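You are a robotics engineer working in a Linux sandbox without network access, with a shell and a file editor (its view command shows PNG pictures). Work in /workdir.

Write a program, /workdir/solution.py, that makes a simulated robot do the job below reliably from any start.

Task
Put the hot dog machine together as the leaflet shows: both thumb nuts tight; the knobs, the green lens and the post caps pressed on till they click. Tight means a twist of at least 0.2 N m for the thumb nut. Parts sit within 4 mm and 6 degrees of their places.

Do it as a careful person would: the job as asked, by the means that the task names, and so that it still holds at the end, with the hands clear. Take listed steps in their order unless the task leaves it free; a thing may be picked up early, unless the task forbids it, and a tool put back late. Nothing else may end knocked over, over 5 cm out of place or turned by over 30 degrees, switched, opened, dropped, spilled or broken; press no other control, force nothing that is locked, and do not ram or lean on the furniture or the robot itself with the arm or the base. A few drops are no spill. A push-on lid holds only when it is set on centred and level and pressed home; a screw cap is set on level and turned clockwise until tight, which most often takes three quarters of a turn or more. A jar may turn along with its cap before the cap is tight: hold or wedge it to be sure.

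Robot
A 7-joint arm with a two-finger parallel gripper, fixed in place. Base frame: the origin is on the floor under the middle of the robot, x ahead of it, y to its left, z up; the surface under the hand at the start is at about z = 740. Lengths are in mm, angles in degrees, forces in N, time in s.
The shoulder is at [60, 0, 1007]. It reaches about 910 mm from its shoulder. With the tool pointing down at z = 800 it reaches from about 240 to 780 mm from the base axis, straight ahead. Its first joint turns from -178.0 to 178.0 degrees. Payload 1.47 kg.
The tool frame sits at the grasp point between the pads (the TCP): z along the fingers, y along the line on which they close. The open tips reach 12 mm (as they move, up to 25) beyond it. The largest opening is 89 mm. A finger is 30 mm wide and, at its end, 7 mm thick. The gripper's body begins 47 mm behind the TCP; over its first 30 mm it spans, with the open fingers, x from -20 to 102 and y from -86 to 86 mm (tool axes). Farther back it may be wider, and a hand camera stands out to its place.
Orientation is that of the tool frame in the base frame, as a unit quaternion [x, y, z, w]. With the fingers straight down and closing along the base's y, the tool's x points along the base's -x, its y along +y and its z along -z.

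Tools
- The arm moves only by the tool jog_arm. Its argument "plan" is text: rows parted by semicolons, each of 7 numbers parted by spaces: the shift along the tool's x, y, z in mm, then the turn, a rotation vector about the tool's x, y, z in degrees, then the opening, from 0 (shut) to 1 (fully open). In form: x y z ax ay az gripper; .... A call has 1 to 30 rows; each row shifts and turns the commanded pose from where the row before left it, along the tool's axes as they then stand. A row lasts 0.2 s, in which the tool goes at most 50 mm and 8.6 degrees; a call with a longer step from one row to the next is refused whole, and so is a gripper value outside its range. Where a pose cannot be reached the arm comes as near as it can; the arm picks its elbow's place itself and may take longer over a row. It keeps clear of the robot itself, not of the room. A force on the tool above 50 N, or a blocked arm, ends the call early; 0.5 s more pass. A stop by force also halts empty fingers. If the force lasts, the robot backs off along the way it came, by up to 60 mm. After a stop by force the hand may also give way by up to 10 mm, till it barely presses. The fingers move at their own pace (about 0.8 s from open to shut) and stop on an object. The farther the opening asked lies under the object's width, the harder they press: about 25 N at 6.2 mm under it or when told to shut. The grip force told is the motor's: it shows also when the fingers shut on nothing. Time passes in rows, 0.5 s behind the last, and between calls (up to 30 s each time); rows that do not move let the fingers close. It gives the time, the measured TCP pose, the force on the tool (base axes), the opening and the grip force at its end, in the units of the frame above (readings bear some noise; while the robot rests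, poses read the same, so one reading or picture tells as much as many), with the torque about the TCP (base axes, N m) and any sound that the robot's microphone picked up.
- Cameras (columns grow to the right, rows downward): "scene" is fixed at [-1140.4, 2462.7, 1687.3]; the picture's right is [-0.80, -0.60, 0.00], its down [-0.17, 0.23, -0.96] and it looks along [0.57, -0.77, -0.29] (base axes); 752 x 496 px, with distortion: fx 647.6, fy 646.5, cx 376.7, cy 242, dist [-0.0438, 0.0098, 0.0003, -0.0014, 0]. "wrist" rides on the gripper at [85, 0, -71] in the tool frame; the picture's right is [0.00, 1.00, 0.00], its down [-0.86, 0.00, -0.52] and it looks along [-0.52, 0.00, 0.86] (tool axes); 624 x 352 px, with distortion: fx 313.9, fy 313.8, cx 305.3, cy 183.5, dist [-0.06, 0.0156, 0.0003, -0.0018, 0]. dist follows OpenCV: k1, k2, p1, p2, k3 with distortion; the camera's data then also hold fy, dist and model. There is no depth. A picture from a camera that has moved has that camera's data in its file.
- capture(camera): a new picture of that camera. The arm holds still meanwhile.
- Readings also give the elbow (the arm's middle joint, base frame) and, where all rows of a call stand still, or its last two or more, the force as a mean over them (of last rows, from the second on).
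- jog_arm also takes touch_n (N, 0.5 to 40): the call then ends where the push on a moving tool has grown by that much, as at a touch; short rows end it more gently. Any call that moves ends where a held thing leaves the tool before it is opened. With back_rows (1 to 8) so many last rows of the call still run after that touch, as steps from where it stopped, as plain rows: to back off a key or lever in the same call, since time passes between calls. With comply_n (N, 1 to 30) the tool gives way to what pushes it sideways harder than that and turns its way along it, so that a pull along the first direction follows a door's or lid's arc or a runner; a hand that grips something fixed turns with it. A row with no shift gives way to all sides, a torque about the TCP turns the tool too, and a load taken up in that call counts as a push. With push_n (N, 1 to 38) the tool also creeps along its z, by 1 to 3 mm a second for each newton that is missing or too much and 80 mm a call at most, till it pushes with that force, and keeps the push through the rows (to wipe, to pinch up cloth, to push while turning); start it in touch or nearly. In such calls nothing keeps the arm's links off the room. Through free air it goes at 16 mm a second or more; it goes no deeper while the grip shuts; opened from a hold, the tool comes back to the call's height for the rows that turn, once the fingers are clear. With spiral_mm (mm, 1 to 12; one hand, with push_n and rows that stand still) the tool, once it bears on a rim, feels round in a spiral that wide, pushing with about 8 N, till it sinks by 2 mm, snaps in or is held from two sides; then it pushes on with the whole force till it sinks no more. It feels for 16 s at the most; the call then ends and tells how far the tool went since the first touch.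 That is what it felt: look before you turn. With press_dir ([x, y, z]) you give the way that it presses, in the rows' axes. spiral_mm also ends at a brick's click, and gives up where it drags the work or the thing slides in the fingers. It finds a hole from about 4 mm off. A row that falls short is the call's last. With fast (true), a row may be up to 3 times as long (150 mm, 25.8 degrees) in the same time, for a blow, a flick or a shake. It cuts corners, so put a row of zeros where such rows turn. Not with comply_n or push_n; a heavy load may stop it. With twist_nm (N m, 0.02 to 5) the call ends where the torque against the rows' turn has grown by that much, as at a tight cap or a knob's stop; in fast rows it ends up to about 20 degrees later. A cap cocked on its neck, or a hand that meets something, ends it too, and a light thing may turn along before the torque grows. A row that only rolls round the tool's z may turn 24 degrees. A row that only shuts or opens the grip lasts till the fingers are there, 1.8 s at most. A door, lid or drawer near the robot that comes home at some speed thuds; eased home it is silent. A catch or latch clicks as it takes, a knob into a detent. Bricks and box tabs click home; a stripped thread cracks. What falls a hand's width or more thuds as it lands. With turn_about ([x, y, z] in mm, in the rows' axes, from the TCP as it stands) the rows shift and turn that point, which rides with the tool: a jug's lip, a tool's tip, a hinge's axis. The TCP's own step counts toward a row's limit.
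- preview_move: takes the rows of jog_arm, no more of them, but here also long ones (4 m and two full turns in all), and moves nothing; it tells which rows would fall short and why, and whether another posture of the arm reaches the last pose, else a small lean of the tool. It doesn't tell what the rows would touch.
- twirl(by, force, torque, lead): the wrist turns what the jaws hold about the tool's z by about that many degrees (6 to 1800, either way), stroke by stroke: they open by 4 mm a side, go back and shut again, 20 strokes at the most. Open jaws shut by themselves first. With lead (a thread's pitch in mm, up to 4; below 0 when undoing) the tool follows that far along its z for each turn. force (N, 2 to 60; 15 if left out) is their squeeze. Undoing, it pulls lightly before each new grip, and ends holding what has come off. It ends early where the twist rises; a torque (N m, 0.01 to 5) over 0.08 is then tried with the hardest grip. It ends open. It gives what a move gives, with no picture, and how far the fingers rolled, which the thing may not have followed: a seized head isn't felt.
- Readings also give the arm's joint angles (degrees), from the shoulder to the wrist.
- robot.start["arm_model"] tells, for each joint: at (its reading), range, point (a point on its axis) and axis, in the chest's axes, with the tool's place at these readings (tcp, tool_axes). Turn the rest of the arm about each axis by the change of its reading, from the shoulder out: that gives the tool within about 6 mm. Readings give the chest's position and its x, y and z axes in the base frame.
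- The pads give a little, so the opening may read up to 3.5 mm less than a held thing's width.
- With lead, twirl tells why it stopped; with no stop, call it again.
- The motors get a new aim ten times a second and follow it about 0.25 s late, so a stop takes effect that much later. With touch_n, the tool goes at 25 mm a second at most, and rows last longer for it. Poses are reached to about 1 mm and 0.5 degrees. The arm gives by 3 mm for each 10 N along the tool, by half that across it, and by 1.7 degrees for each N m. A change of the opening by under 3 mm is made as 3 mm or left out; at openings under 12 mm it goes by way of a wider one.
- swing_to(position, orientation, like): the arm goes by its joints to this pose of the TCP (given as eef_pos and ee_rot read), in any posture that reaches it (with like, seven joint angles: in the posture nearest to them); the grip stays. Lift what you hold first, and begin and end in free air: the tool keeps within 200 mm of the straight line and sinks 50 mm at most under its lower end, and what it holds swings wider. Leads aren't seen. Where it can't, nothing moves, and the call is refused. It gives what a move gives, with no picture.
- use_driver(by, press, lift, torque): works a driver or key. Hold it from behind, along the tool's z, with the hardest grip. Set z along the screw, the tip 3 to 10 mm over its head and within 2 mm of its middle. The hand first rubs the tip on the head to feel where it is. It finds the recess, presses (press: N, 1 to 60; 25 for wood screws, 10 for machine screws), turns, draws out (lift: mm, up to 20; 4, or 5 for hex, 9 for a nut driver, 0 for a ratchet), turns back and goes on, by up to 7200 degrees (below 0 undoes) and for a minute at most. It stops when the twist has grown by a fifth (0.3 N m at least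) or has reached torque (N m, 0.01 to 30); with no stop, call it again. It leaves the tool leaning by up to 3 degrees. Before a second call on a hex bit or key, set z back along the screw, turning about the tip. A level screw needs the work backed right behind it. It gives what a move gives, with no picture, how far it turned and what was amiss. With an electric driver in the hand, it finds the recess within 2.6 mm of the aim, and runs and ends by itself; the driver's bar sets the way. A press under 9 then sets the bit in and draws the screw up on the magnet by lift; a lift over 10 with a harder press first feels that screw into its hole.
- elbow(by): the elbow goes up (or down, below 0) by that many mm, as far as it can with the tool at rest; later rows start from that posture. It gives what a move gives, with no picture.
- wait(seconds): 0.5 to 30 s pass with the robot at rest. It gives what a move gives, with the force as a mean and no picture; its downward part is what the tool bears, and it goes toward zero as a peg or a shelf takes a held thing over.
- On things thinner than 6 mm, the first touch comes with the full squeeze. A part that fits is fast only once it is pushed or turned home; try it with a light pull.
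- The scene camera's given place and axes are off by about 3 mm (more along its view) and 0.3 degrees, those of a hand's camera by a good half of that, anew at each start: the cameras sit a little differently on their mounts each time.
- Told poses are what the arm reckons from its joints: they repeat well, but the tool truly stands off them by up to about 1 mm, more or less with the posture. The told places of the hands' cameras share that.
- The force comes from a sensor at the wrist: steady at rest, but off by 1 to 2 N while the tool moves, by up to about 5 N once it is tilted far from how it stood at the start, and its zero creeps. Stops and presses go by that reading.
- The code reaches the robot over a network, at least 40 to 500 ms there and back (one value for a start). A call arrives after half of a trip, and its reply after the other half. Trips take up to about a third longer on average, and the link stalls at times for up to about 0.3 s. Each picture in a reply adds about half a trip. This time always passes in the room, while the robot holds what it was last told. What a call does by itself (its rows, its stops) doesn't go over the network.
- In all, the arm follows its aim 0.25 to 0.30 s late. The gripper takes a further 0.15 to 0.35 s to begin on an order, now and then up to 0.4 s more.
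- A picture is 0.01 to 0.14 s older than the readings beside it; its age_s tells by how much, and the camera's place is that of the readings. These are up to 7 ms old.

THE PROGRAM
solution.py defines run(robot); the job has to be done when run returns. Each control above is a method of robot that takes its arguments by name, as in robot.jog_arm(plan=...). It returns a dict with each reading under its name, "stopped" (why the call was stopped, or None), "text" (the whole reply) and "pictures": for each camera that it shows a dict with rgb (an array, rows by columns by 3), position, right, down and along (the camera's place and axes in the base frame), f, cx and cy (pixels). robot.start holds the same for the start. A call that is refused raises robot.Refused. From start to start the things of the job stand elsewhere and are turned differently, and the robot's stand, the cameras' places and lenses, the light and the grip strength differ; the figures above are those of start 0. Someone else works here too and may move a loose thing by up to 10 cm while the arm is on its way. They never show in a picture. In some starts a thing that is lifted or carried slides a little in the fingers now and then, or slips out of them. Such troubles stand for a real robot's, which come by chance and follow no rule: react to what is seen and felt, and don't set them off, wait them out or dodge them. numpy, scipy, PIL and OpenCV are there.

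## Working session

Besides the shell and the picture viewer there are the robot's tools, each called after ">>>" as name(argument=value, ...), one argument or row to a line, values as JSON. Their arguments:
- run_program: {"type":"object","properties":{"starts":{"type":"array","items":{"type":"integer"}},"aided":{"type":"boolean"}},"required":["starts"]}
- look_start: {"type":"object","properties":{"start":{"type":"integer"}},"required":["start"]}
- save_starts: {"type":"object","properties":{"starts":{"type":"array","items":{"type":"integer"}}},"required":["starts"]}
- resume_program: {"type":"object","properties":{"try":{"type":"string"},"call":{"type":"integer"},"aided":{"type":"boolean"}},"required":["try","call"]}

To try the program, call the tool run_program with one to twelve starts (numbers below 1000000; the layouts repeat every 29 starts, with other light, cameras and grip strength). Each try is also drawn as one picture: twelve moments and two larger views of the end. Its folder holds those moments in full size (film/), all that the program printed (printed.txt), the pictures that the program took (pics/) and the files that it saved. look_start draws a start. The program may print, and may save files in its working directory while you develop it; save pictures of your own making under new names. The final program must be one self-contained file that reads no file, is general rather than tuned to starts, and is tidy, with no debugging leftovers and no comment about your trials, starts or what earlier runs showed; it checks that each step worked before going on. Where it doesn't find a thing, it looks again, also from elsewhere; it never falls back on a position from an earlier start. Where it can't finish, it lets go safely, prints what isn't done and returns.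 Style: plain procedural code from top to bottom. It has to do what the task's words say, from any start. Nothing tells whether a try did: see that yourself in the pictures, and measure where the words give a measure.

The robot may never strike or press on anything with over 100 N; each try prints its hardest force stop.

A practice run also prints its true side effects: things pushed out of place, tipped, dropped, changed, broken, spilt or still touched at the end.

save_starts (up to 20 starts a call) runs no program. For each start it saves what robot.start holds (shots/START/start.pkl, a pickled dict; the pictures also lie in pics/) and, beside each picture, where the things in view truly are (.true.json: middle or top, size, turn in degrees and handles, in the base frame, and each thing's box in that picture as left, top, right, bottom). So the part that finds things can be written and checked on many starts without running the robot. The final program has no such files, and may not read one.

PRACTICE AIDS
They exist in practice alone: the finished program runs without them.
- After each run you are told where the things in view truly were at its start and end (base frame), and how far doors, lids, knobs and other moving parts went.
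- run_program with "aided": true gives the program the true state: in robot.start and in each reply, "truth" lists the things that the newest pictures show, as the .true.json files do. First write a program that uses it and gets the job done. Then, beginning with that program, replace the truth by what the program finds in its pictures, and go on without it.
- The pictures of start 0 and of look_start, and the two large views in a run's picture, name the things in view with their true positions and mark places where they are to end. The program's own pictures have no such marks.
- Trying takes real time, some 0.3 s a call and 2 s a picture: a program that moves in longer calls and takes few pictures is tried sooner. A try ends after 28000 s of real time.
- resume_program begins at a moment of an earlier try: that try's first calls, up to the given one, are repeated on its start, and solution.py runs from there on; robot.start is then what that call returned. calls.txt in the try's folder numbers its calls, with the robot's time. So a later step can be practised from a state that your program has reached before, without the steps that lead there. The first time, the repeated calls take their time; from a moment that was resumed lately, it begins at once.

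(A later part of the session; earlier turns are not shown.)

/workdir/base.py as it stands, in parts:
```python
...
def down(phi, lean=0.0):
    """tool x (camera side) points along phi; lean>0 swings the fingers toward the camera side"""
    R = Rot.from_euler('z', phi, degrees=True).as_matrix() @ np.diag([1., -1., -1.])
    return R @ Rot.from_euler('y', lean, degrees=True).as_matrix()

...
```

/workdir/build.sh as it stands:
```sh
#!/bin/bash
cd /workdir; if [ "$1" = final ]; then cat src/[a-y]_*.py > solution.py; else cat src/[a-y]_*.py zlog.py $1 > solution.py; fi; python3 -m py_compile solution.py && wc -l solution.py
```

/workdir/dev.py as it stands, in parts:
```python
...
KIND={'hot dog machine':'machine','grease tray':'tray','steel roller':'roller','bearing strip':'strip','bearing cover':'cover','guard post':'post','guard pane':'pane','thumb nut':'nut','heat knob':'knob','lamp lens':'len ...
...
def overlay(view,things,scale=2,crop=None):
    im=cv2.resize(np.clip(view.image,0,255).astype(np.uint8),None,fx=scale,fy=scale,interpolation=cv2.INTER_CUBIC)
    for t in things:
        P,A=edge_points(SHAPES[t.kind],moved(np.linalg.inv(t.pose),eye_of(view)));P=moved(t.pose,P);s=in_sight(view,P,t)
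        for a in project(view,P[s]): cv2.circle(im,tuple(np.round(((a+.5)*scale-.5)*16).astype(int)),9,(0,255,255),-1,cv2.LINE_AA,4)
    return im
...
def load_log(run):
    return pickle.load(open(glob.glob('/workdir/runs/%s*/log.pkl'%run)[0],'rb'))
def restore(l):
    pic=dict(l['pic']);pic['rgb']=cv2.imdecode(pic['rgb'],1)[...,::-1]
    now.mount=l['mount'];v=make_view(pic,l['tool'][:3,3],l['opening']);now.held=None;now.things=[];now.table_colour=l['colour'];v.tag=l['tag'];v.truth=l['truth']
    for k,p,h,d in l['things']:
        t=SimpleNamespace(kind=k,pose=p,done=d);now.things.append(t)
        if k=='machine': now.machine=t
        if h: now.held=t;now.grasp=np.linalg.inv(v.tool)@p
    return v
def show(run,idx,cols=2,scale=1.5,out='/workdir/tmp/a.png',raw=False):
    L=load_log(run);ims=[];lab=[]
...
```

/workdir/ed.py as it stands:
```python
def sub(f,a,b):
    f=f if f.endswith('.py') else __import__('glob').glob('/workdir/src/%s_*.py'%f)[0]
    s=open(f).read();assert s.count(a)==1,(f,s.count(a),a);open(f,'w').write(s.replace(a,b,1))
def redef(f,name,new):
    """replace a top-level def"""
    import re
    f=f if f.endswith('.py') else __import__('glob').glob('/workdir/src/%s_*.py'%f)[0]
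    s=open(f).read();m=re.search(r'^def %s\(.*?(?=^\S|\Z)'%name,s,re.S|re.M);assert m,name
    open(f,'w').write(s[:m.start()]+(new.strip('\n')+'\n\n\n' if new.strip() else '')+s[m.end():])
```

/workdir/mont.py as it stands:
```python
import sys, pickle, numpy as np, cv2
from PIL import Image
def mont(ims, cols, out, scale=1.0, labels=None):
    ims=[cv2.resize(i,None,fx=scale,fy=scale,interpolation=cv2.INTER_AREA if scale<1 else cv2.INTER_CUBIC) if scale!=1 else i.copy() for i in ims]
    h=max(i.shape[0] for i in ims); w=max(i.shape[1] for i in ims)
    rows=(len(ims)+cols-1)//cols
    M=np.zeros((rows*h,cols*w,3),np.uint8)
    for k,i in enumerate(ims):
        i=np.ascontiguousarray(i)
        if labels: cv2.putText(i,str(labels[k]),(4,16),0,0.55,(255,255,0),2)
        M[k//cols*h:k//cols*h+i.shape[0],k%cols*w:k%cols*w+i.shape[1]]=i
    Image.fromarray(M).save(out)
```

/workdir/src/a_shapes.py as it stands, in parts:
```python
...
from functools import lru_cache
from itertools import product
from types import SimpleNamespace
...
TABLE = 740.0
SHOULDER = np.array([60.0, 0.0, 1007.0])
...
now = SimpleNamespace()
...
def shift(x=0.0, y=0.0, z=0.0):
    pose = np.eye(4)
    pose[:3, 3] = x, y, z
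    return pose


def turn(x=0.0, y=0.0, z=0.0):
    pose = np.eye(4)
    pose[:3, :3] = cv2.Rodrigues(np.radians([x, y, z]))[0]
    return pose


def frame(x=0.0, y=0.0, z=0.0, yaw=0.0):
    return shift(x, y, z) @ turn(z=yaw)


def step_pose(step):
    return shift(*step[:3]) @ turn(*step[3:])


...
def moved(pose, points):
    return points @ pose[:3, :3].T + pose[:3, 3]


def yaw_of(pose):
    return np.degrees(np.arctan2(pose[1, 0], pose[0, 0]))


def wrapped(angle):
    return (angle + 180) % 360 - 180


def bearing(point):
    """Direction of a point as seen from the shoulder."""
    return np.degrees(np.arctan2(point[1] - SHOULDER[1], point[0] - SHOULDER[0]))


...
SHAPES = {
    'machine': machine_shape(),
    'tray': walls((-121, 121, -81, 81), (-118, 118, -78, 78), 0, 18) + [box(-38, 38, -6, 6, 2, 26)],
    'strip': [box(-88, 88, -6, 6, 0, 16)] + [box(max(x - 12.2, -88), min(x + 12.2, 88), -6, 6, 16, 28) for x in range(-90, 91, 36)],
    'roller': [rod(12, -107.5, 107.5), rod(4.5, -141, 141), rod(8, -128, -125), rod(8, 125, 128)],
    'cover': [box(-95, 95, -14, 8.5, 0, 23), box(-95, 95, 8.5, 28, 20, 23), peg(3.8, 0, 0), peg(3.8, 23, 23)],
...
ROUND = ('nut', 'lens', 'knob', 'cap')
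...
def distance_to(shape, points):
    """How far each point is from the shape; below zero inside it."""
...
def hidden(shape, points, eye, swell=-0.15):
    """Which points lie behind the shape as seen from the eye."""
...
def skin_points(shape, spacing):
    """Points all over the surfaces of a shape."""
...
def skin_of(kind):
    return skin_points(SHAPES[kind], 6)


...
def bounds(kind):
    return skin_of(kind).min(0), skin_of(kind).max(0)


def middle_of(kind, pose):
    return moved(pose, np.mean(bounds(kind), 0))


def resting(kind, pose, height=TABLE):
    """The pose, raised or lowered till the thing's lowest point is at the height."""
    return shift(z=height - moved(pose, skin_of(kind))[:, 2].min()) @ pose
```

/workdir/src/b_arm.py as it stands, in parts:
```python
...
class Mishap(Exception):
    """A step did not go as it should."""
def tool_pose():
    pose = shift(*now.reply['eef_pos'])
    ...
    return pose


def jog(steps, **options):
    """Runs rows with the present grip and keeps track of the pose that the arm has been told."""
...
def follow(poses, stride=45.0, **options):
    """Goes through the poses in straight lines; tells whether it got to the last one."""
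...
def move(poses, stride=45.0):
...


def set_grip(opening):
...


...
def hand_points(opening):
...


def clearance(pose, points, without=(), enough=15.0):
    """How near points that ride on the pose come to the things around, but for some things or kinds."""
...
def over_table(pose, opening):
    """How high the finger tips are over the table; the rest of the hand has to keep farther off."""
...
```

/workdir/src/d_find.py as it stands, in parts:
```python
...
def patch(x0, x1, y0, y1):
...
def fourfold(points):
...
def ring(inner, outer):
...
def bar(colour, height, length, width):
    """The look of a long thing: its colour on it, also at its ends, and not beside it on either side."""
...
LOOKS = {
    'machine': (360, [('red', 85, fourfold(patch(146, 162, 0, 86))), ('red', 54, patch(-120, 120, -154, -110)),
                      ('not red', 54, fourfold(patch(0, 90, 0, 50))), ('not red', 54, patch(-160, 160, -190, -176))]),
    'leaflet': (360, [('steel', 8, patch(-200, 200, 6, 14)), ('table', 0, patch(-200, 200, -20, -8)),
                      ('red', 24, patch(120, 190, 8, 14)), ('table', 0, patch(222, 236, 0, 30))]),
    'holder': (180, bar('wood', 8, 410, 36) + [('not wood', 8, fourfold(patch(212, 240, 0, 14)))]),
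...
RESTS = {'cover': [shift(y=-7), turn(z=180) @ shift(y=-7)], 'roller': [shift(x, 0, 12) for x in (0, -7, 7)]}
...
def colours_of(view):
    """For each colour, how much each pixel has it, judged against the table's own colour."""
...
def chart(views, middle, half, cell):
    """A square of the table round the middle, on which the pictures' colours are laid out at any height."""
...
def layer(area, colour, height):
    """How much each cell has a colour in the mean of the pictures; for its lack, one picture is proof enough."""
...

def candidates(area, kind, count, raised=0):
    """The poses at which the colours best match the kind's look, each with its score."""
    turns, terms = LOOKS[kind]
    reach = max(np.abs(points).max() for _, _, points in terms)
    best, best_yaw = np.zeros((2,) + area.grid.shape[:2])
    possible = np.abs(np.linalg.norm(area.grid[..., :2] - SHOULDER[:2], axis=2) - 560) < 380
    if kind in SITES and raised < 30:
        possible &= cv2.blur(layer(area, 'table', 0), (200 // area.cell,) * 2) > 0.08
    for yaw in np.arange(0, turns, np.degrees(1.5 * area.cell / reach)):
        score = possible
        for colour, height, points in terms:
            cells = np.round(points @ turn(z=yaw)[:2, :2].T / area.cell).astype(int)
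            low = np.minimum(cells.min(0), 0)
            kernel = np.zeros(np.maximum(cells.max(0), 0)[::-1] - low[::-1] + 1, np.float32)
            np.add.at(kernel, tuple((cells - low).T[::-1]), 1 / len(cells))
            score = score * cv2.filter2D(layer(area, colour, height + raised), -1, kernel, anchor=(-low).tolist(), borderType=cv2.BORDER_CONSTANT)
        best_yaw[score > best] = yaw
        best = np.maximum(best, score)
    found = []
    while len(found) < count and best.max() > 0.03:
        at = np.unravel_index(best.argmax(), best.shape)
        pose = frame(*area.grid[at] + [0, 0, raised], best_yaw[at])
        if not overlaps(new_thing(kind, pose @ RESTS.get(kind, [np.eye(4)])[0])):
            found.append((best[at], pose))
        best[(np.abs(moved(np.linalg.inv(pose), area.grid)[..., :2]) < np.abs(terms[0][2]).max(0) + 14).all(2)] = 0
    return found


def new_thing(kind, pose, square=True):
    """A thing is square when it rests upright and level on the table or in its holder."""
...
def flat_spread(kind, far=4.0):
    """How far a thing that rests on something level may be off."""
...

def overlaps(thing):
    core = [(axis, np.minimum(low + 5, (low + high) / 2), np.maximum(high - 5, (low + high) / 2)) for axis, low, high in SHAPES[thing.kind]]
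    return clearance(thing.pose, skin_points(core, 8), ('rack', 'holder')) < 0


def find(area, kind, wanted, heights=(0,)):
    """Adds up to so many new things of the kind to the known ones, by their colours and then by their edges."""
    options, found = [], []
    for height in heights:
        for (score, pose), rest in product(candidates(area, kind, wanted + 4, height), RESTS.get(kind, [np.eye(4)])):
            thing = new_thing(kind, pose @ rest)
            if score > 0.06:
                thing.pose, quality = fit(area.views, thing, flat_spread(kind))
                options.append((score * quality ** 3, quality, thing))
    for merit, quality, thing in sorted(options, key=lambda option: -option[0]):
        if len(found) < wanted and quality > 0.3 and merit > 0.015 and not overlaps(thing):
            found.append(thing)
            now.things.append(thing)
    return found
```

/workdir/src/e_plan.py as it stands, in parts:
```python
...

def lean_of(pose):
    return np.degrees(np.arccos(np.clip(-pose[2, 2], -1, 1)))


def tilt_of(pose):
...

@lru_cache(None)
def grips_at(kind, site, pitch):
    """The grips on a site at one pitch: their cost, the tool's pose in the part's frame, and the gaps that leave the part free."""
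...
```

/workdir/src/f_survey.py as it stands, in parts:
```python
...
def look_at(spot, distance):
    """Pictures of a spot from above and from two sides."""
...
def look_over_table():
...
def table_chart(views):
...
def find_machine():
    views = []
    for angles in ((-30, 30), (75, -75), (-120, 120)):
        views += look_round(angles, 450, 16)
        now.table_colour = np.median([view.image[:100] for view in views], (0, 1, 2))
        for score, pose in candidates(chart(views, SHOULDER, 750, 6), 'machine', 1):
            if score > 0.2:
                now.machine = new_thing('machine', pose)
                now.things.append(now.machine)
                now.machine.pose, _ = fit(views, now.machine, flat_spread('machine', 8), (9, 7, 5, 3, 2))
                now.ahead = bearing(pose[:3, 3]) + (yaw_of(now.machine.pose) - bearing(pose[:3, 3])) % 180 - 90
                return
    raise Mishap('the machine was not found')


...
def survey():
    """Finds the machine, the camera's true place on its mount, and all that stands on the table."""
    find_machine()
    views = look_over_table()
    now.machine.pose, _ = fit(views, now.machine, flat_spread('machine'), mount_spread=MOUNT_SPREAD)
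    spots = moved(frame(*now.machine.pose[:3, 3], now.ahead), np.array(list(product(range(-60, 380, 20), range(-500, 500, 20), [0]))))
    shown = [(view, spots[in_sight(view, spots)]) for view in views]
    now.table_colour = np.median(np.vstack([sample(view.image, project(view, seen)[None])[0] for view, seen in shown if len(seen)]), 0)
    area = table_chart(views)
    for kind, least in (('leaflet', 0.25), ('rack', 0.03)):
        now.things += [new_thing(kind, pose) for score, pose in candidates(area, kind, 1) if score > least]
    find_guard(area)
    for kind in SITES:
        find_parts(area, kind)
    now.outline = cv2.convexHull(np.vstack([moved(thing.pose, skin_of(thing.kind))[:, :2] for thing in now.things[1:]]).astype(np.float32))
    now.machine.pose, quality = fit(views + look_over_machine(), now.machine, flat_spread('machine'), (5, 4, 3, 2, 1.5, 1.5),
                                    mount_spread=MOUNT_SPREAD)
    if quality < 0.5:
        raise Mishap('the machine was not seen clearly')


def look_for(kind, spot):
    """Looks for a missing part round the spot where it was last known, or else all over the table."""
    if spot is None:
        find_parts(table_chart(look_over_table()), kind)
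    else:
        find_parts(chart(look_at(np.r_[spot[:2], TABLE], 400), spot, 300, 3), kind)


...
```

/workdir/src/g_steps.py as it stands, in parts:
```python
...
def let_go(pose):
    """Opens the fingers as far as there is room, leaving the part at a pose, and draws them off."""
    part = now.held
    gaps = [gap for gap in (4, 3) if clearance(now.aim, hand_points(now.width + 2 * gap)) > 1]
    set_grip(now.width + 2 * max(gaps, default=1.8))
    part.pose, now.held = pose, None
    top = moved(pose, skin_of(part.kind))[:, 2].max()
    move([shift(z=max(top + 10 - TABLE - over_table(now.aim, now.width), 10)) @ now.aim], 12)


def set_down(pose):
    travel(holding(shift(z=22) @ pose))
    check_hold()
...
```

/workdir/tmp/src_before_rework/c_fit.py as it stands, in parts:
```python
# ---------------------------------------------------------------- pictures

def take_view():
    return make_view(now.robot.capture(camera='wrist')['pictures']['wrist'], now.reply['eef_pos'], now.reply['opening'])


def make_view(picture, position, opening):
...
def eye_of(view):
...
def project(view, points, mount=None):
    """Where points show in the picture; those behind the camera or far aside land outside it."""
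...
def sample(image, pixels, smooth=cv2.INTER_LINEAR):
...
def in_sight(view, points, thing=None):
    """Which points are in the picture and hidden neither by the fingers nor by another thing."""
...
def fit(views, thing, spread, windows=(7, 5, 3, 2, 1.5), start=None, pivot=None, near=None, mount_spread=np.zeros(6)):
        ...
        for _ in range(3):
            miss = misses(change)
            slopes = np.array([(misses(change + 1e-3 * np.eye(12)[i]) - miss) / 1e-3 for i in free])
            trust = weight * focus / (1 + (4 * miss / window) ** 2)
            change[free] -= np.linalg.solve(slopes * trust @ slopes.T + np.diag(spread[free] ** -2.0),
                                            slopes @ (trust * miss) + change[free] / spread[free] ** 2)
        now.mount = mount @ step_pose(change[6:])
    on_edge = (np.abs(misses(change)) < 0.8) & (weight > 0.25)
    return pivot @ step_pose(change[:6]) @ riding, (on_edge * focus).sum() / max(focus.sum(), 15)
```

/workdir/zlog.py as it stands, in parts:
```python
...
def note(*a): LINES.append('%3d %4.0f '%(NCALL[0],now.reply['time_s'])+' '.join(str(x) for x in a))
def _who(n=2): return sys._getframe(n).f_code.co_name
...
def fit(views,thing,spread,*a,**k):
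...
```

View /workdir/tmp/a.png

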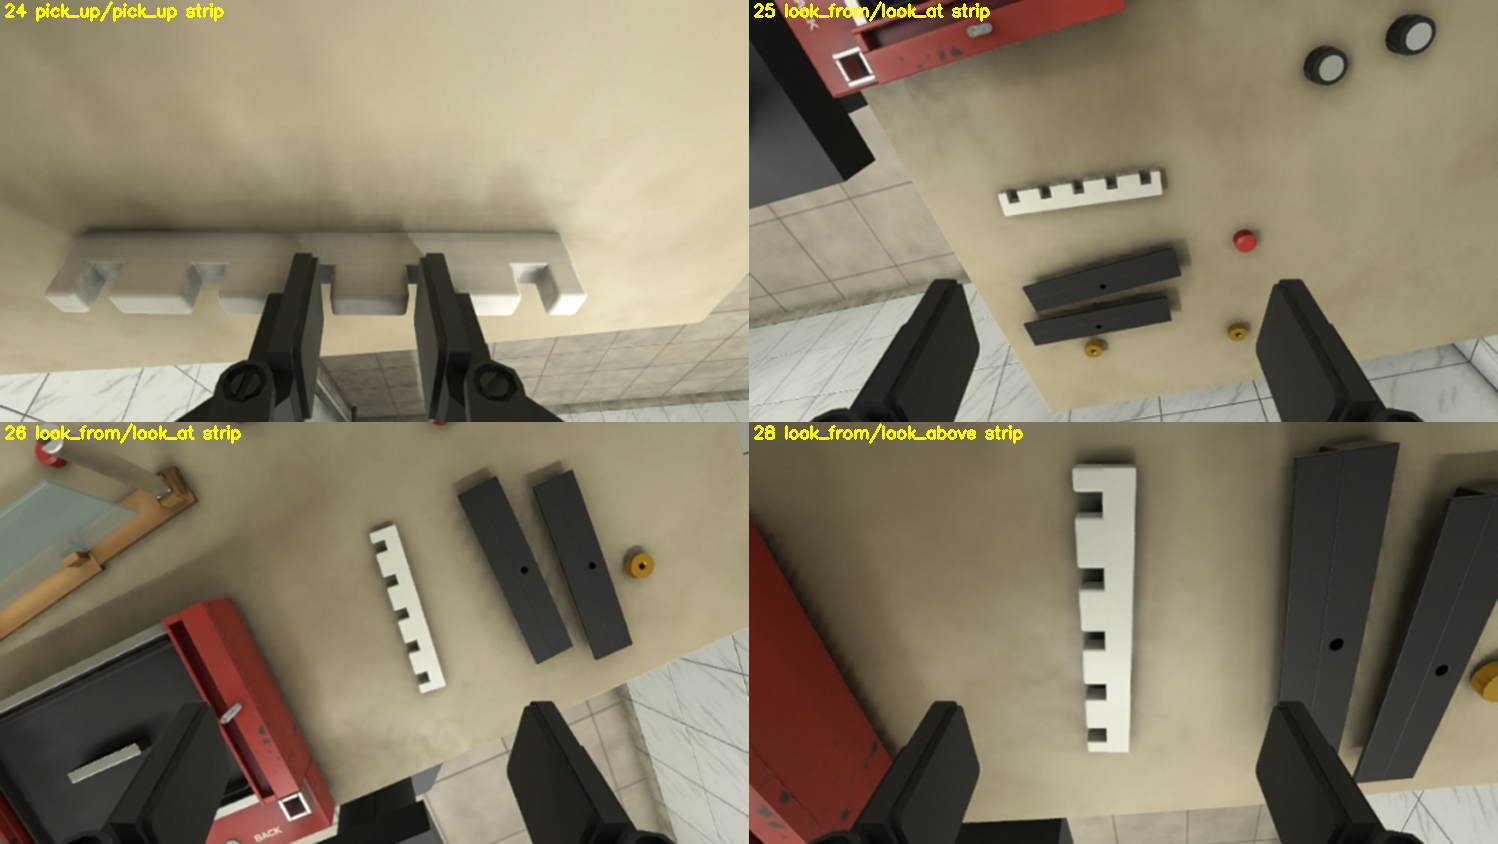

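```bash
cd /workdir && python3 - <<'E'
from ed import *
sub('g',"""    gaps = [gap for gap in (4, 3) if clearance(now.aim, hand_points(now.width + 2 * gap)) > 1]
    set_grip(now.width + 2 * max(gaps, default=1.8))
    part.pose, now.held = pose, None
    top = moved(pose, skin_of(part.kind))[:, 2].max()
    move([shift(z=max(top + 10 - TABLE - over_table(now.aim, now.width), 10)) @ now.aim], 12)
""","""    part.pose, now.held = pose, None
    gaps = [gap for gap in (4, 3) if clearance(now.aim, hand_points(now.width + 2 * gap), [part]) > 1
            and distance_to(SHAPES[part.kind], moved(np.linalg.inv(now.grasp), hand_points(now.width + 2 * gap))).min() > 2]
    set_grip(now.width + 2 * max(gaps, default=2))
    top = moved(pose, skin_of(part.kind))[:, 2].max()
    move([shift(z=max(top + 20 - TABLE - over_table(now.aim, now.width), 10)) @ now.aim], 12)
""")
redef('d','candidates','''
def candidates(area, look, heights=(0,), possible=1.0):
    """The poses at which the colours match a look, each with its score, from the best one down."""
    turns, terms = look
    reach = max(np.abs(points).max() for _, _, points in terms)
    best, best_yaw, best_height = np.zeros((3,) + area.grid.shape[:2])
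    possible = possible * (np.abs(np.linalg.norm(area.grid[..., :2] - SHOULDER[:2], axis=2) - 560) < 400)
    for yaw in np.arange(0, turns, np.degrees(1.5 * area.cell / reach)):
        scores = [possible] * len(heights)
        for colour, height, points in terms:
            cells = np.round(points @ turn(z=yaw)[:2, :2].T / area.cell).astype(int)
            low = np.minimum(cells.min(0), 0)
            kernel = np.zeros(np.maximum(cells.max(0), 0)[::-1] - low[::-1] + 1, np.float32)
            np.add.at(kernel, tuple((cells - low).T[::-1]), 1 / len(cells))
            scores = [score * cv2.filter2D(layer(area, colour, height + raised), -1, kernel, anchor=(-low).tolist(), borderType=cv2.BORDER_CONSTANT)
                      for score, raised in zip(scores, heights)]
        for score, raised in zip(scores, heights):
            best_yaw[score > best], best_height[score > best] = yaw, raised
            best = np.maximum(best, score)
    while best.max() > 0.03:
        at = np.unravel_index(best.argmax(), best.shape)
        pose = frame(*area.grid[at] + [0, 0, best_height[at]], best_yaw[at])
        yield best[at], pose
        best[(np.abs(moved(np.linalg.inv(pose), area.grid)[..., :2]) < np.abs(terms[0][2]).max(0) + [14, 7]).all(2)] = 0
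''')
redef('d','find','''
def find(area, kind, wanted, heights=(0,)):
    """Adds up to so many new upright things of the kind to the known ones, by their colours and then by their edges."""
    options, found, rests = [], [], RESTS.get(kind, [np.eye(4)])
    on_table = cv2.blur(layer(area, 'table', 0), (200 // area.cell,) * 2) > 0.08
    for height in heights:
        free = (pose for pose in candidates(area, LOOKS[kind], [height], on_table) if not overlaps(new_thing(kind, pose[1] @ rests[0])))
        for (score, pose), rest in product(islice(free, wanted + 4), rests):
            thing = new_thing(kind, pose @ rest)
            if score > 0.06:
                thing.pose, quality = fit(area.views, thing, flat_spread(kind))
                options.append((score * quality ** 3, quality, thing))
    for merit, quality, thing in sorted(options, key=lambda option: -option[0]):
        if len(found) < wanted and quality > 0.3 and merit > 0.015 and not overlaps(thing):
            found.append(thing)
            now.things.append(thing)
    return found


# ---------------------------------------------------------------- parts that may lie in any way

def blob(colour, radius):
    return 1, [(colour, 0, ring(0, radius - 4)), ('not ' + colour, 0, ring(radius + 6, radius + 10))]


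def streak(colour, length, width):
    return 180, bar(colour, 0, length, width) + [('not ' + colour, 0, fourfold(patch(length / 2 + 8, length / 2 + 14, 0, width / 2)))]


# How each kind looks round its middle, however it lies.
ROUGH_LOOKS = {
    'tray': [streak('dark', 242, 162)],
    'strip': [streak('white', 176, 16)],
    'roller': [(180, [('steel', 0, fourfold(patch(0, 104, 0, 8)))] + [('brass', 0, patch(x - 3, x + 3, -5, 5)) for x in (-126.5, 126.5)])],
    'cover': [streak('dark', 190, 38)],
    'nut': [blob('brass', 12)],
    'lens': [blob('green', 8)],
    'knob': [blob('dark', 17)],
    'post': [streak('steel', 150, 18)],
    'pane': [],
    'cap': [blob('red', 12)],
}
# The turns about its middle that take an upright part to the ways in which it can lie.
ON_SIDE = [turn(z=yaw) @ turn(y=90) for yaw in range(0, 360, 45)]
LIES = {kind: [turn(), turn(x=180)] + ON_SIDE for kind in ROUND} | {
    'tray': [turn()],
    'strip': [turn(x=roll) for roll in (0, 90, -90)],
    'roller': [shift(x) for x in (0, -6, 6)],
    'cover': [turn(), turn(z=180)],
    'post': [side @ turn(z=spin) for side in ON_SIDE[::4] for spin in (0, 90, 180, 270)],
}


def settle(views, kind, middle, windows=(9, 6, 4, 3, 2, 1.5)):
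    """The way of lying round a middle that best fits the pictures: how well it does, and the part."""
    options, centre = [], shift(*-np.mean(bounds(kind), 0))
    yaw, slope = (15, 15) if kind in ROUND else (3, 5)
    for lie in LIES[kind]:
        pose = middle @ lie @ centre
        for level in [resting(kind, pose)] + [resting(kind, pose, TABLE + 12)] * (kind == 'roller'):
            if abs(level[2, 3] - pose[2, 3]) < 25:
                part = new_thing(kind, level, square=tilt_of(level) < 1)
                part.pose, quality = fit(views, part, [5, 5, 0, 0, 0, yaw], windows, pivot=shift(*middle_of(kind, level)))
                options.append((quality + 0.07, part))
        for tip in (0,) if middle[2, 3] < TABLE + 25 else (0, -2 * slope, 2 * slope):
            part = new_thing(kind, middle @ turn(y=tip) @ lie @ centre, square=False)
            part.pose, quality = fit(views, part, [5, 5, 6, 15 * (kind != 'roller'), slope, yaw], windows, pivot=middle)
            options.append((quality, part))
    options = [(quality, part) for quality, part in options if not overlaps(part) and moved(part.pose, skin_of(kind))[:, 2].min() > TABLE - 4]
    return max(options, key=lambda option: option[0], default=(0, None))


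def sift(area, kind):
    """The likeliest places of a part that is not among the known ones, the best one first."""
    options = []
    for look in ROUGH_LOOKS[kind]:
        free = (option for option in candidates(area, look, range(6, 150, 10)) if clearance(option[1], np.zeros((1, 3)), ('rack', 'holder')) > 0)
        for score, middle in islice(free, 5):
            quality, part = settle(area.views, kind, middle, (7, 4, 2.5, 1.5))
            if quality > 0.3:
                options.append((score ** 0.5 * quality ** 2, frame(*middle_of(kind, part.pose), yaw_of(middle))))
    return [middle for _, middle in sorted(options, key=lambda option: -option[0])]
''')
sub('a',"from itertools import product","from itertools import islice, product")
sub('f',"for score, pose in candidates(chart(views, SHOULDER, 750, 6), 'machine', 1):","for score, pose in islice(candidates(chart(views, SHOULDER, 750, 6), LOOKS['machine']), 1):")
sub('f',"        now.things += [new_thing(kind, pose) for score, pose in candidates(area, kind, 1) if score > least]","        free = (new_thing(kind, pose) for score, pose in candidates(area, LOOKS[kind]) if score > least)\n        now.things += islice((thing for thing in free if not overlaps(thing)), 1)")
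redef('f','look_for','''
def examine(kind, middle):
    """Sees from near by how a part lies round a middle, and adds it to the known ones if it is there."""
    size = np.linalg.norm(np.subtract(*bounds(kind)))
    quality, part = settle(look_at(middle[:3, 3], 160 + size / 2), kind, middle)
    if quality > 0.45:
        part.examined = True
        now.things.append(part)
    return quality > 0.45


def look_for(kind, spot):
    """Looks for a missing part round the spot where it was last known, or else all over the table."""
    area = table_chart(look_over_table()) if spot is None else chart(look_at(np.r_[spot[:2], TABLE + 30], 380), spot, 300, 3)
    for middle in sift(area, kind)[:3]:
        if examine(kind, middle):
            break
''')
E
python3 - <<'E'
import re
s=open('/workdir/src/e_plan.py').read()
a=s.index('def lean_of');b=s.index('@lru_cache(None)\ndef grips_at')
blk=s[a:b];open('/workdir/src/e_plan.py','w').write(s[:a]+s[b:])
s=open('/workdir/src/a_shapes.py').read()
open('/workdir/src/a_shapes.py','w').write(s.replace('def wrapped(',blk+'def wrapped('))
s=open('/workdir/dev.py').read()
s=s.replace("t=SimpleNamespace(kind=k,pose=p,done=d);now.things.append(t)","t=SimpleNamespace(kind=k,pose=p,done=d,square=True,examined=False);now.things.append(t)")
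open('/workdir/dev.py','w').write(s)
E
cat > t34.py <<'E'
"""offline: sift on the logged search views (runs of look_at views)"""
from dev import *
NAME={v:k for k,v in KIND.items()}
for run in sys.argv[1:]:
    L=load_log(run);i=0;seen=set()
    while i<len(L):
        if 'look_at' in L[i]['tag'] and i+2<len(L) and 'look_at' in L[i+2]['tag']:
            kind=L[i]['tag'].split()[-1];V=[restore(l) for l in L[i:i+3]];c=np.mean([v.tool[:3,3] for v in V],0)
            T={tuple(t['centre']):t for v in V for t in v.truth or [] if t['name']==NAME.get(kind)}
            T=[t for t in T.values() if not any(o.kind==kind and np.linalg.norm(middle_of(kind,o.pose)-t['centre'])<15 for o in now.things)]
            key=str([t['centre'] for t in T])
            if c[2]>1000 and key not in seen:
                seen.add(key);t0=time.time();area=chart(V,c,300,3);M=sift(area,kind)
                print(run,i,kind,'truth',[(t['centre'],t['yaw'],t['tilt']) for t in T],'t %.0f'%(time.time()-t0))
                for m in M[:3]:
                    q,p=settle(V,kind,m)
                    if p: print('    ',middle_of(kind,p.pose).round(),'yaw %.0f tilt %.0f q %.2f'%(yaw_of(p.pose),tilt_of(p.pose),q),p.square)
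            i+=3
        else: i+=1
E
python3 t34.py 020_start0 020_start1 020_start3 020_start24
```

```text
020_start0 25 strip truth [([412.0, -208.0, 746.0], -94.0, 90)] t 18
     [ 412. -208.  746.] yaw 174 tilt 90 q 0.90 False
     [ 412. -208.  746.] yaw 174 tilt 90 q 0.90 False
     [253.  21. 845.] yaw 91 tilt 68 q 0.39 False
020_start1 35 roller truth [([397.0, 326.0, 764.0], 0.0, 6)] t 10
     [397. 326. 764.] yaw 0 tilt 0 q 0.81 True
020_start1 45 cover truth [([388.0, -191.0, 836.0], -85.0, 0)] t 15
020_start1 50 cover truth [([388.0, -191.0, 836.0], -85.0, 0), ([378.0, -444.0, 751.0], -90.0, 0)] t 15
     [ 378. -444.  752.] yaw -0 tilt 0 q 1.00 True
020_start1 61 cover truth [([388.0, -191.0, 836.0], -85.0, 0), ([372.0, -445.0, 751.0], -91.0, 0)] t 15
     [ 372. -445.  750.] yaw -1 tilt 0 q 0.95 False
     [ 379. -230.  892.] yaw -179 tilt 8 q 0.40 False
020_start1 72 cover truth [([388.0, -192.0, 836.0], -85.0, 0), ([354.0, -448.0, 751.0], -95.0, 0)] t 14
     [ 354. -448.  752.] yaw -5 tilt 0 q 0.97 True
     [ 374. -223.  879.] yaw 7 tilt 4 q 0.40 False
020_start1 83 cover truth [([389.0, -192.0, 836.0], -85.0, 0), ([329.0, -445.0, 751.0], -100.0, 0)] t 14
     [ 329. -445.  752.] yaw -10 tilt 0 q 0.94 True
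     [ 375. -223.  882.] yaw -179 tilt 8 q 0.35 False
020_start1 94 cover truth [([389.0, -192.0, 836.0], -85.0, 0), ([321.0, -446.0, 751.0], -102.0, 0)] t 15
     [ 321. -445.  752.] yaw -12 tilt 0 q 0.90 True
     [ 370. -226.  885.] yaw 4 tilt 5 q 0.36 False
     [ 157. -344.  882.] yaw -86 tilt 19 q 0.37 False
020_start1 105 cover truth [([388.0, -192.0, 836.0], -85.0, 0), ([322.0, -449.0, 751.0], -100.0, 0)] t 14
     [ 322. -449.  750.] yaw -10 tilt 1 q 0.91 False
     [ 370. -223.  881.] yaw 4 tilt 7 q 0.43 False
020_start1 116 cover truth [([389.0, -192.0, 836.0], -85.0, 0), ([322.0, -451.0, 751.0], -99.0, 0)] t 14
     [ 322. -451.  750.] yaw -9 tilt 1 q 0.95 False
     [ 366. -230.  891.] yaw 4 tilt 9 q 0.36 False
020_start1 127 cover truth [([389.0, -192.0, 836.0], -85.0, 0), ([317.0, -448.0, 751.0], -101.0, 0)] t 14
     [ 317. -448.  752.] yaw -11 tilt 0 q 0.92 True
     [ 367. -234.  891.] yaw 3 tilt 4 q 0.41 False
020_start1 138 cover truth [([388.0, -192.0, 836.0], -85.0, 0), ([330.0, -448.0, 751.0], -98.0, 0)] t 14
     [ 330. -448.  750.] yaw -9 tilt 0 q 0.97 False
     [ 370. -221.  875.] yaw -179 tilt 12 q 0.39 False
020_start1 149 cover truth [([388.0, -191.0, 836.0], -85.0, 0), ([357.0, -454.0, 751.0], -94.0, 0)] t 14
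     [ 357. -454.  750.] yaw -4 tilt 1 q 0.90 False
     [ 370. -228.  885.] yaw 5 tilt 5 q 0.41 False
020_start3 19 tray truth [([360.0, -296.0, 753.0], -1.0, 0)] t 22
020_start3 30 strip truth [([352.0, 463.0, 754.0], 92.0, 0)] t 19
     [353. 464. 754.] yaw 2 tilt 0 q 0.85 True
020_start3 51 cover truth [([430.0, 146.0, 836.0], 91.0, 0)] t 16
020_start3 62 cover truth [([348.0, -407.0, 751.0], -96.0, 0), ([430.0, 146.0, 836.0], 91.0, 0)] t 15
     [ 349. -408.  751.] yaw -6 tilt 1 q 0.99 False
020_start3 73 cover truth [([356.0, -409.0, 751.0], -96.0, 0), ([430.0, 146.0, 836.0], 91.0, 0)] t 14
     [ 357. -410.  750.] yaw -6 tilt 1 q 0.98 False
020_start3 84 cover truth [([349.0, -407.0, 751.0], -96.0, 0), ([430.0, 146.0, 836.0], 91.0, 0)] t 14
     [ 349. -408.  750.] yaw -6 tilt 0 q 0.98 False
020_start3 95 cover truth [([321.0, -399.0, 751.0], -99.0, 0), ([430.0, 146.0, 836.0], 91.0, 0)] t 15
     [ 321. -400.  750.] yaw -9 tilt 1 q 0.98 False
020_start3 100 cover truth [([380.0, 24.0, 858.0], 43.0, 0), ([430.0, 146.0, 836.0], 91.0, 0)] t 15
     [381.  24. 857.] yaw 133 tilt 1 q 0.86 False
020_start24 25 strip truth [([292.0, -83.0, 754.0], -35.0, 0)] t 17
     [292. -82. 754.] yaw 55 tilt 0 q 0.99 True
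     [  48. -158.  880.] yaw 37 tilt 101 q 0.46 False
020_start24 45 cover truth [([271.0, -380.0, 751.0], -23.0, 0)] t 15
     [ 272. -380.  752.] yaw 67 tilt 0 q 0.82 True
     [  98. -264.  863.] yaw -75 tilt 14 q 0.34 False
020_start24 51 cover truth [([388.0, 50.0, 836.0], -95.0, 0)] t 14
     [408. 310. 865.] yaw 175 tilt 2 q 0.53 False
```

```bash
cd /workdir && python3 - <<'E'
from ed import *
sub('d',"    return clearance(thing.pose, skin_points(core, 8), ('rack', 'holder')) < 0","    return clearance(thing.pose, skin_points(core, 8), ('rack', 'holder')) < -depth")
sub('d',"def overlaps(thing):","def overlaps(thing, depth=0.0):")
redef('d','settle','''
def coloured(views, part):
    """How much of what the pictures would show of the part has its colour."""
    shares = []
    for view in views:
        points = skin_of(part.kind)
        points = moved(part.pose, points[~hidden(SHAPES[part.kind], points, moved(np.linalg.inv(part.pose), eye_of(view)))])
        pixels = project(view, points + 0.15 * (middle_of(part.kind, part.pose) - points) * (part.kind in ROUND))[in_sight(view, points, part)]
        shares += list(sample(colours_of(view)[ROUGH_LOOKS[part.kind][1][0][0]], pixels[None])[0]) if len(pixels) else []
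    return np.mean(shares) if shares else 0.0


def settle(views, kind, middle, windows=(9, 6, 4, 3, 2, 1.5)):
    """The way of lying round a middle that best fits the pictures: how well it does, and the part."""
    options, centre = [], shift(*-np.mean(bounds(kind), 0))
    yaw, slope = (15, 15) if kind in ROUND else (3, 5)
    for lie in LIES[kind]:
        pose = middle @ lie @ centre
        levels = [resting(kind, pose, height) for height in (TABLE, TABLE + 12)[:1 + (kind == 'roller')]]
        for level in levels:
            if abs(level[2, 3] - pose[2, 3]) < 25:
                part = new_thing(kind, level, square=tilt_of(level) < 1)
                part.pose, quality = fit(views, part, [5, 5, 0, 0, 0, yaw], windows, pivot=shift(*middle_of(kind, level)))
                options.append((quality + 0.05, part))
        for tip in (0,) if middle[2, 3] < TABLE + 25 else (0, -2 * slope, 2 * slope):
            part = new_thing(kind, middle @ turn(y=tip) @ lie @ centre, square=False)
            part.pose, quality = fit(views, part, [5, 5, 6, 15 * (kind != 'roller'), slope, yaw], windows, pivot=middle)
            if all(np.abs(moved(part.pose - level, skin_of(kind))[:, 2]).max() > 4.5 for level in levels):
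                options.append((quality, part))
    for quality, part in sorted(options, key=lambda option: -option[0]):
        if not overlaps(part, 4) and moved(part.pose, skin_of(kind))[:, 2].min() > TABLE - 4:
            return quality * min(coloured(views, part) / 0.45, 1), part
    return 0.0, None
''')
redef('d','sift','''
def sift(area, kind):
    """The likeliest places of a part that is not among the known ones, the best one first."""
    forward, options = turn(z=now.ahead)[:2, 0], []
    on_table = area.grid[..., :2] @ forward > (now.outline @ forward).min() - 25
    found = candidates(area, ROUGH_LOOKS[kind], range(6, 150, 10), on_table)
    for score, middle in islice((option for option in found if clearance(option[1], np.zeros((1, 3)), ('rack', 'holder')) > -4), 5):
        quality, part = settle(area.views, kind, middle, (7, 4, 2.5, 1.5))
        if quality > 0.3:
            options.append((score ** 0.5 * quality ** 2, frame(*middle_of(kind, part.pose), yaw_of(middle))))
        if quality > 0.8:
            break
    return [middle for _, middle in sorted(options, key=lambda option: -option[0])]
''')
s=open('src/d_find.py').read()
a=s.index('ROUGH_LOOKS = {');b=s.index('# The turns about its middle')
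s=s[:a]+'''ROUGH_LOOKS = {
    'tray': streak('dark', 242, 162),
    'strip': streak('white', 176, 16),
    'roller': (180, [('steel', 0, fourfold(patch(0, 104, 0, 8)))] + [('brass', 0, patch(x - 3, x + 3, -5, 5)) for x in (-126.5, 126.5)]),
    'cover': streak('dark', 190, 38),
    'nut': blob('brass', 12),
    'lens': blob('green', 8),
    'knob': blob('dark', 17),
    'post': streak('steel', 150, 18),
    'cap': blob('red', 12),
}
'''+s[b:]
open('src/d_find.py','w').write(s)
s=open('dev.py').read()
s=s.replace("    return v\ndef show","""    if hasattr(now,'machine'):
        p=now.machine.pose;now.ahead=bearing(p[:3,3])+(yaw_of(p)-bearing(p[:3,3]))%180-90
        if len(now.things)>1: now.outline=cv2.convexHull(np.vstack([moved(t.pose,skin_of(t.kind))[:,:2] for t in now.things[1:]]).astype(np.float32))
    return v
def show""")
open('dev.py','w').write(s)
E
cat > t35.py <<'E'
from dev import *
run,i=sys.argv[1],int(sys.argv[2]);L=load_log(run);kind=sys.argv[3] if len(sys.argv)>3 else L[i]['tag'].split()[-1]
V=[restore(l) for l in L[i:i+3]];c=np.mean([v.tool[:3,3] for v in V],0);area=chart(V,c,300,3)
for sc,m in islice(candidates(area,ROUGH_LOOKS[kind],range(6,150,10)),8):
    q,p=settle(V,kind,m,(7,4,2.5,1.5));print('%.2f'%sc,m[:3,3],'%.0f'%yaw_of(m),'cl %.0f'%clearance(m,np.zeros((1,3)),('rack','holder')),'q %.2f'%q,p and (middle_of(kind,p.pose),round(tilt_of(p.pose)),round(coloured(V,p),2)))
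E
python3 t35.py 020_start3 19;python3 t35.py 020_start3 51; python3 t35.py 020_start24 51
```

```text
0.59 [ 366.17 -353.5   816.  ] 90 cl 15 q 0.17 (array([ 365.64, -354.35,  816.32]), 4, np.float32(0.69))
0.21 [ 453.17 -293.5   856.  ] 25 cl 15 q 0.12 (array([ 454.11, -293.5 ,  855.75]), 10, np.float32(0.43))
0.20 [ 261.17 -218.5   796.  ] 132 cl 15 q 0.00 None
0.19 [ 399.17 -221.5   866.  ] 78 cl 15 q 0.11 (array([ 399.29, -221.34,  865.48]), 11, np.float32(0.36))
0.16 [ 453.17 -389.5   826.  ] 134 cl 15 q 0.14 (array([ 453.06, -389.43,  825.49]), 1, np.float32(0.53))
0.11 [ 246.17 -329.5   806.  ] 10 cl 15 q 0.13 (array([ 246.32, -328.41,  805.47]), 2, np.float32(0.53))
0.10 [225.17 -71.5  746.  ] 180 cl 15 q 0.00 None
0.09 [ 324.17 -158.5   796.  ] 101 cl -1 q 0.00 None
0.92 [431.87 145.27 836.  ] 0 cl 2 q 0.91 (array([430.67, 146.32, 836.06]), 1, np.float32(0.88))
0.47 [425.87 118.27 746.  ] 0 cl -2 q 0.00 None
0.45 [494.87  43.27 746.  ] 88 cl -2 q 0.00 None
0.42 [215.87  64.27 826.  ] 85 cl 15 q 0.21 (array([205.91,  65.33, 814.11]), 8, np.float32(0.84))
0.40 [446.87  43.27 746.  ] 88 cl -2 q 0.00 None
0.40 [401.87  43.27 746.  ] 90 cl -2 q 0.00 None
0.35 [371.87  49.27 746.  ] 109 cl -2 q 0.00 None
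0.35 [245.87  46.27 876.  ] 106 cl 15 q 0.15 (array([246.37,  45.81, 875.39]), 2, np.float32(0.58))
0.95 [386.07  52.77 846.  ] 175 cl 6 q 0.85 (array([387.58,  50.72, 835.72]), 0, np.float32(0.92))
0.57 [401.07  79.77 756.  ] 175 cl -12 q 0.00 None
0.47 [221.07  16.77 866.  ] 95 cl 15 q 0.28 (array([218.75,  17.68, 865.78]), 11, np.float32(0.7))
0.43 [407.07 301.77 866.  ] 177 cl 15 q 0.46 (array([405.56, 304.88, 871.22]), 30, np.float32(0.77))
0.39 [404.07 103.77 746.  ] 156 cl -2 q 0.00 None
0.37 [290.07  37.77 866.  ] 24 cl 15 q 0.18 (array([288.52,  37.93, 865.4 ]), 1, np.float32(0.53))
0.35 [404.07 148.77 746.  ] 116 cl -2 q 0.00 None
0.34 [380.07 139.77 746.  ] 132 cl -2 q 0.00 None
```

```bash
cd /workdir && python3 - <<'E'
from dev import *
L=load_log('020_start3');ims=[]
for i in (22,):
    v=restore(L[i]);t=[t for t in now.things if t.kind=='tray'][0];t.pose,q=fit([v],t,flat_spread('tray'));print(q)
    v.image=(v.image/255)**.6*255
    ims+=[overlay(v,[],1.6),overlay(v,[t],1.6)]
mont(ims,2,'tmp/a.png',1,['a','b'])
E
```

```text
0.5845347313237221
```

View /workdir/tmp/a.png

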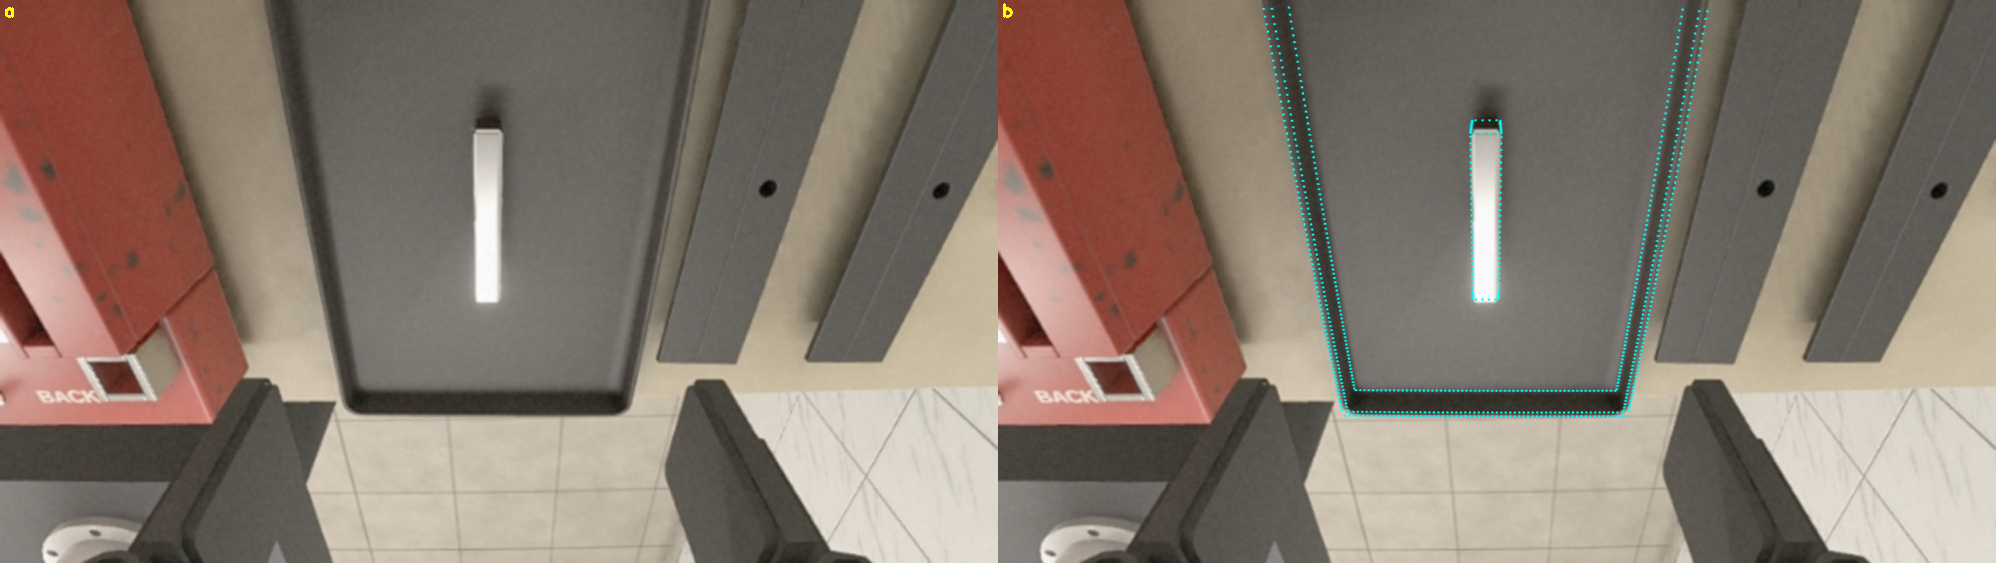

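```bash
cd /workdir && python3 - <<'E'
from ed import *
sub('c',"    return pivot @ step_pose(change[:6]) @ riding, (on_edge * focus).sum() / max(focus.sum(), 15)","    return pivot @ step_pose(change[:6]) @ riding, (on_edge * focus).sum() / max(focus.sum(), 15) / VISIBLE_EDGES.get(thing.kind, 1)")
sub('c',"# ---------------------------------------------------------------- pictures\n","# ---------------------------------------------------------------- pictures\n\n# The tray's inner edges are black on black.\nVISIBLE_EDGES = {'tray': 0.65}\n\n")
sub('d',"    'tray': streak('dark', 242, 162),","    'tray': (180, [('dark', 0, fourfold(patch(0, 118, 10, 78))), ('steel', 13, patch(-34, 34, -2, 2)), ('not steel', 13, fourfold(patch(0, 60, 14, 30)))]),")
redef('d','sift','''
def sift(area, kind):
    """The likeliest places of a part that is not among the known ones, the best one first."""
    forward, options = turn(z=now.ahead)[:2, 0], []
    on_table = area.grid[..., :2] @ forward > (now.outline @ forward).min() - 25
    for heights in ([12], range(20, 150, 10)):
        found = candidates(area, ROUGH_LOOKS[kind], heights, on_table)
        for score, middle in islice((option for option in found if clearance(option[1], np.eye(3)[[2]] * 3, ('rack', 'holder')) > -4.5), 4):
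            quality, part = settle(area.views, kind, middle, (7, 4, 2.5, 1.5))
            if quality > 0.3:
                options.append((score ** 0.5 * quality ** 2, frame(*middle_of(kind, part.pose), yaw_of(middle))))
            if quality > 0.7:
                return [options[-1][1]]
    return [middle for _, middle in sorted(options, key=lambda option: -option[0])]
''')
E
python3 t34.py 020_start0 020_start3 020_start24
cat > tmp/drops.py <<'E'

# ---- dev harness: forced drops
import random
DROP=dict(left={},rng=random.Random(),every=1)
_move=move
def move(poses,stride=45.0):
    if now.held and stride==24 and _who(3)=='fit_part' and DROP['left'].get(now.held.kind,0)>0:
        DROP['left'][now.held.kind]-=1
        n=DROP['rng'].randint(1,max(1,len(poses)-2));_move(poses[:n],stride)
        note('@@ DROP',now.held.kind,'step %d/%d'%(n,len(poses)),(tool_pose()@now.grasp)[:3,3].round())
        w=now.width;now.grip=w+10;jog([np.zeros(6)]*3);follow([shift(z=20)@now.aim]);now.width=-50;set_grip(0)
        raise Mishap('forced drop')
    _move(poses,stride)
_survey=survey
def survey():
    _survey();DROP['rng'].seed(int(now.machine.pose[0,3]*1000));DROP['left']=dict(tray=1,strip=2,roller=2,cover=2,nut=2,lens=1,knob=2,post=1,cap=2)
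E
./build.sh
```

```text
020_start0 25 strip truth [([412.0, -208.0, 746.0], -94.0, 90)] t 2
     [ 412. -208.  746.] yaw 174 tilt 90 q 0.73 False
020_start3 19 tray truth [([360.0, -296.0, 753.0], -1.0, 0)] t 1
     [ 361. -297.  753.] yaw -1 tilt 0 q 1.01 True
020_start3 30 strip truth [([352.0, 463.0, 754.0], 92.0, 0)] t 22
     [353. 464. 754.] yaw 2 tilt 0 q 0.69 True
     [341. 464. 754.] yaw 1 tilt 0 q 0.54 True
     [245. 460. 754.] yaw 2 tilt 0 q 0.40 True
020_start3 51 cover truth [([430.0, 146.0, 836.0], 91.0, 0)] t 13
     [431. 146. 836.] yaw -179 tilt 1 q 0.91 False
020_start3 62 cover truth [([348.0, -407.0, 751.0], -96.0, 0), ([430.0, 146.0, 836.0], 91.0, 0)] t 1
     [ 349. -407.  752.] yaw -6 tilt 0 q 0.95 True
020_start3 73 cover truth [([356.0, -409.0, 751.0], -96.0, 0), ([430.0, 146.0, 836.0], 91.0, 0)] t 1
     [ 357. -410.  752.] yaw -6 tilt 0 q 0.90 True
020_start3 84 cover truth [([349.0, -407.0, 751.0], -96.0, 0), ([430.0, 146.0, 836.0], 91.0, 0)] t 1
     [ 349. -408.  752.] yaw -6 tilt 0 q 0.94 True
020_start3 95 cover truth [([321.0, -399.0, 751.0], -99.0, 0), ([430.0, 146.0, 836.0], 91.0, 0)] t 1
     [ 321. -400.  752.] yaw -9 tilt 0 q 0.93 True
020_start3 100 cover truth [([380.0, 24.0, 858.0], 43.0, 0), ([430.0, 146.0, 836.0], 91.0, 0)] t 13
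     [431. 147. 835.] yaw -179 tilt 1 q 0.90 False
020_start24 25 strip truth [([292.0, -83.0, 754.0], -35.0, 0)] t 19
     [292. -82. 754.] yaw 55 tilt 0 q 0.52 True
     [292. -82. 754.] yaw 55 tilt 0 q 0.52 True
020_start24 45 cover truth [([271.0, -380.0, 751.0], -23.0, 0)] t 1
     [ 272. -380.  752.] yaw 67 tilt 0 q 0.81 True
020_start24 51 cover truth [([388.0, 50.0, 836.0], -95.0, 0)] t 13
     [410. 335. 862.] yaw -5 tilt 6 q 0.87 False
1427 solution.py
```

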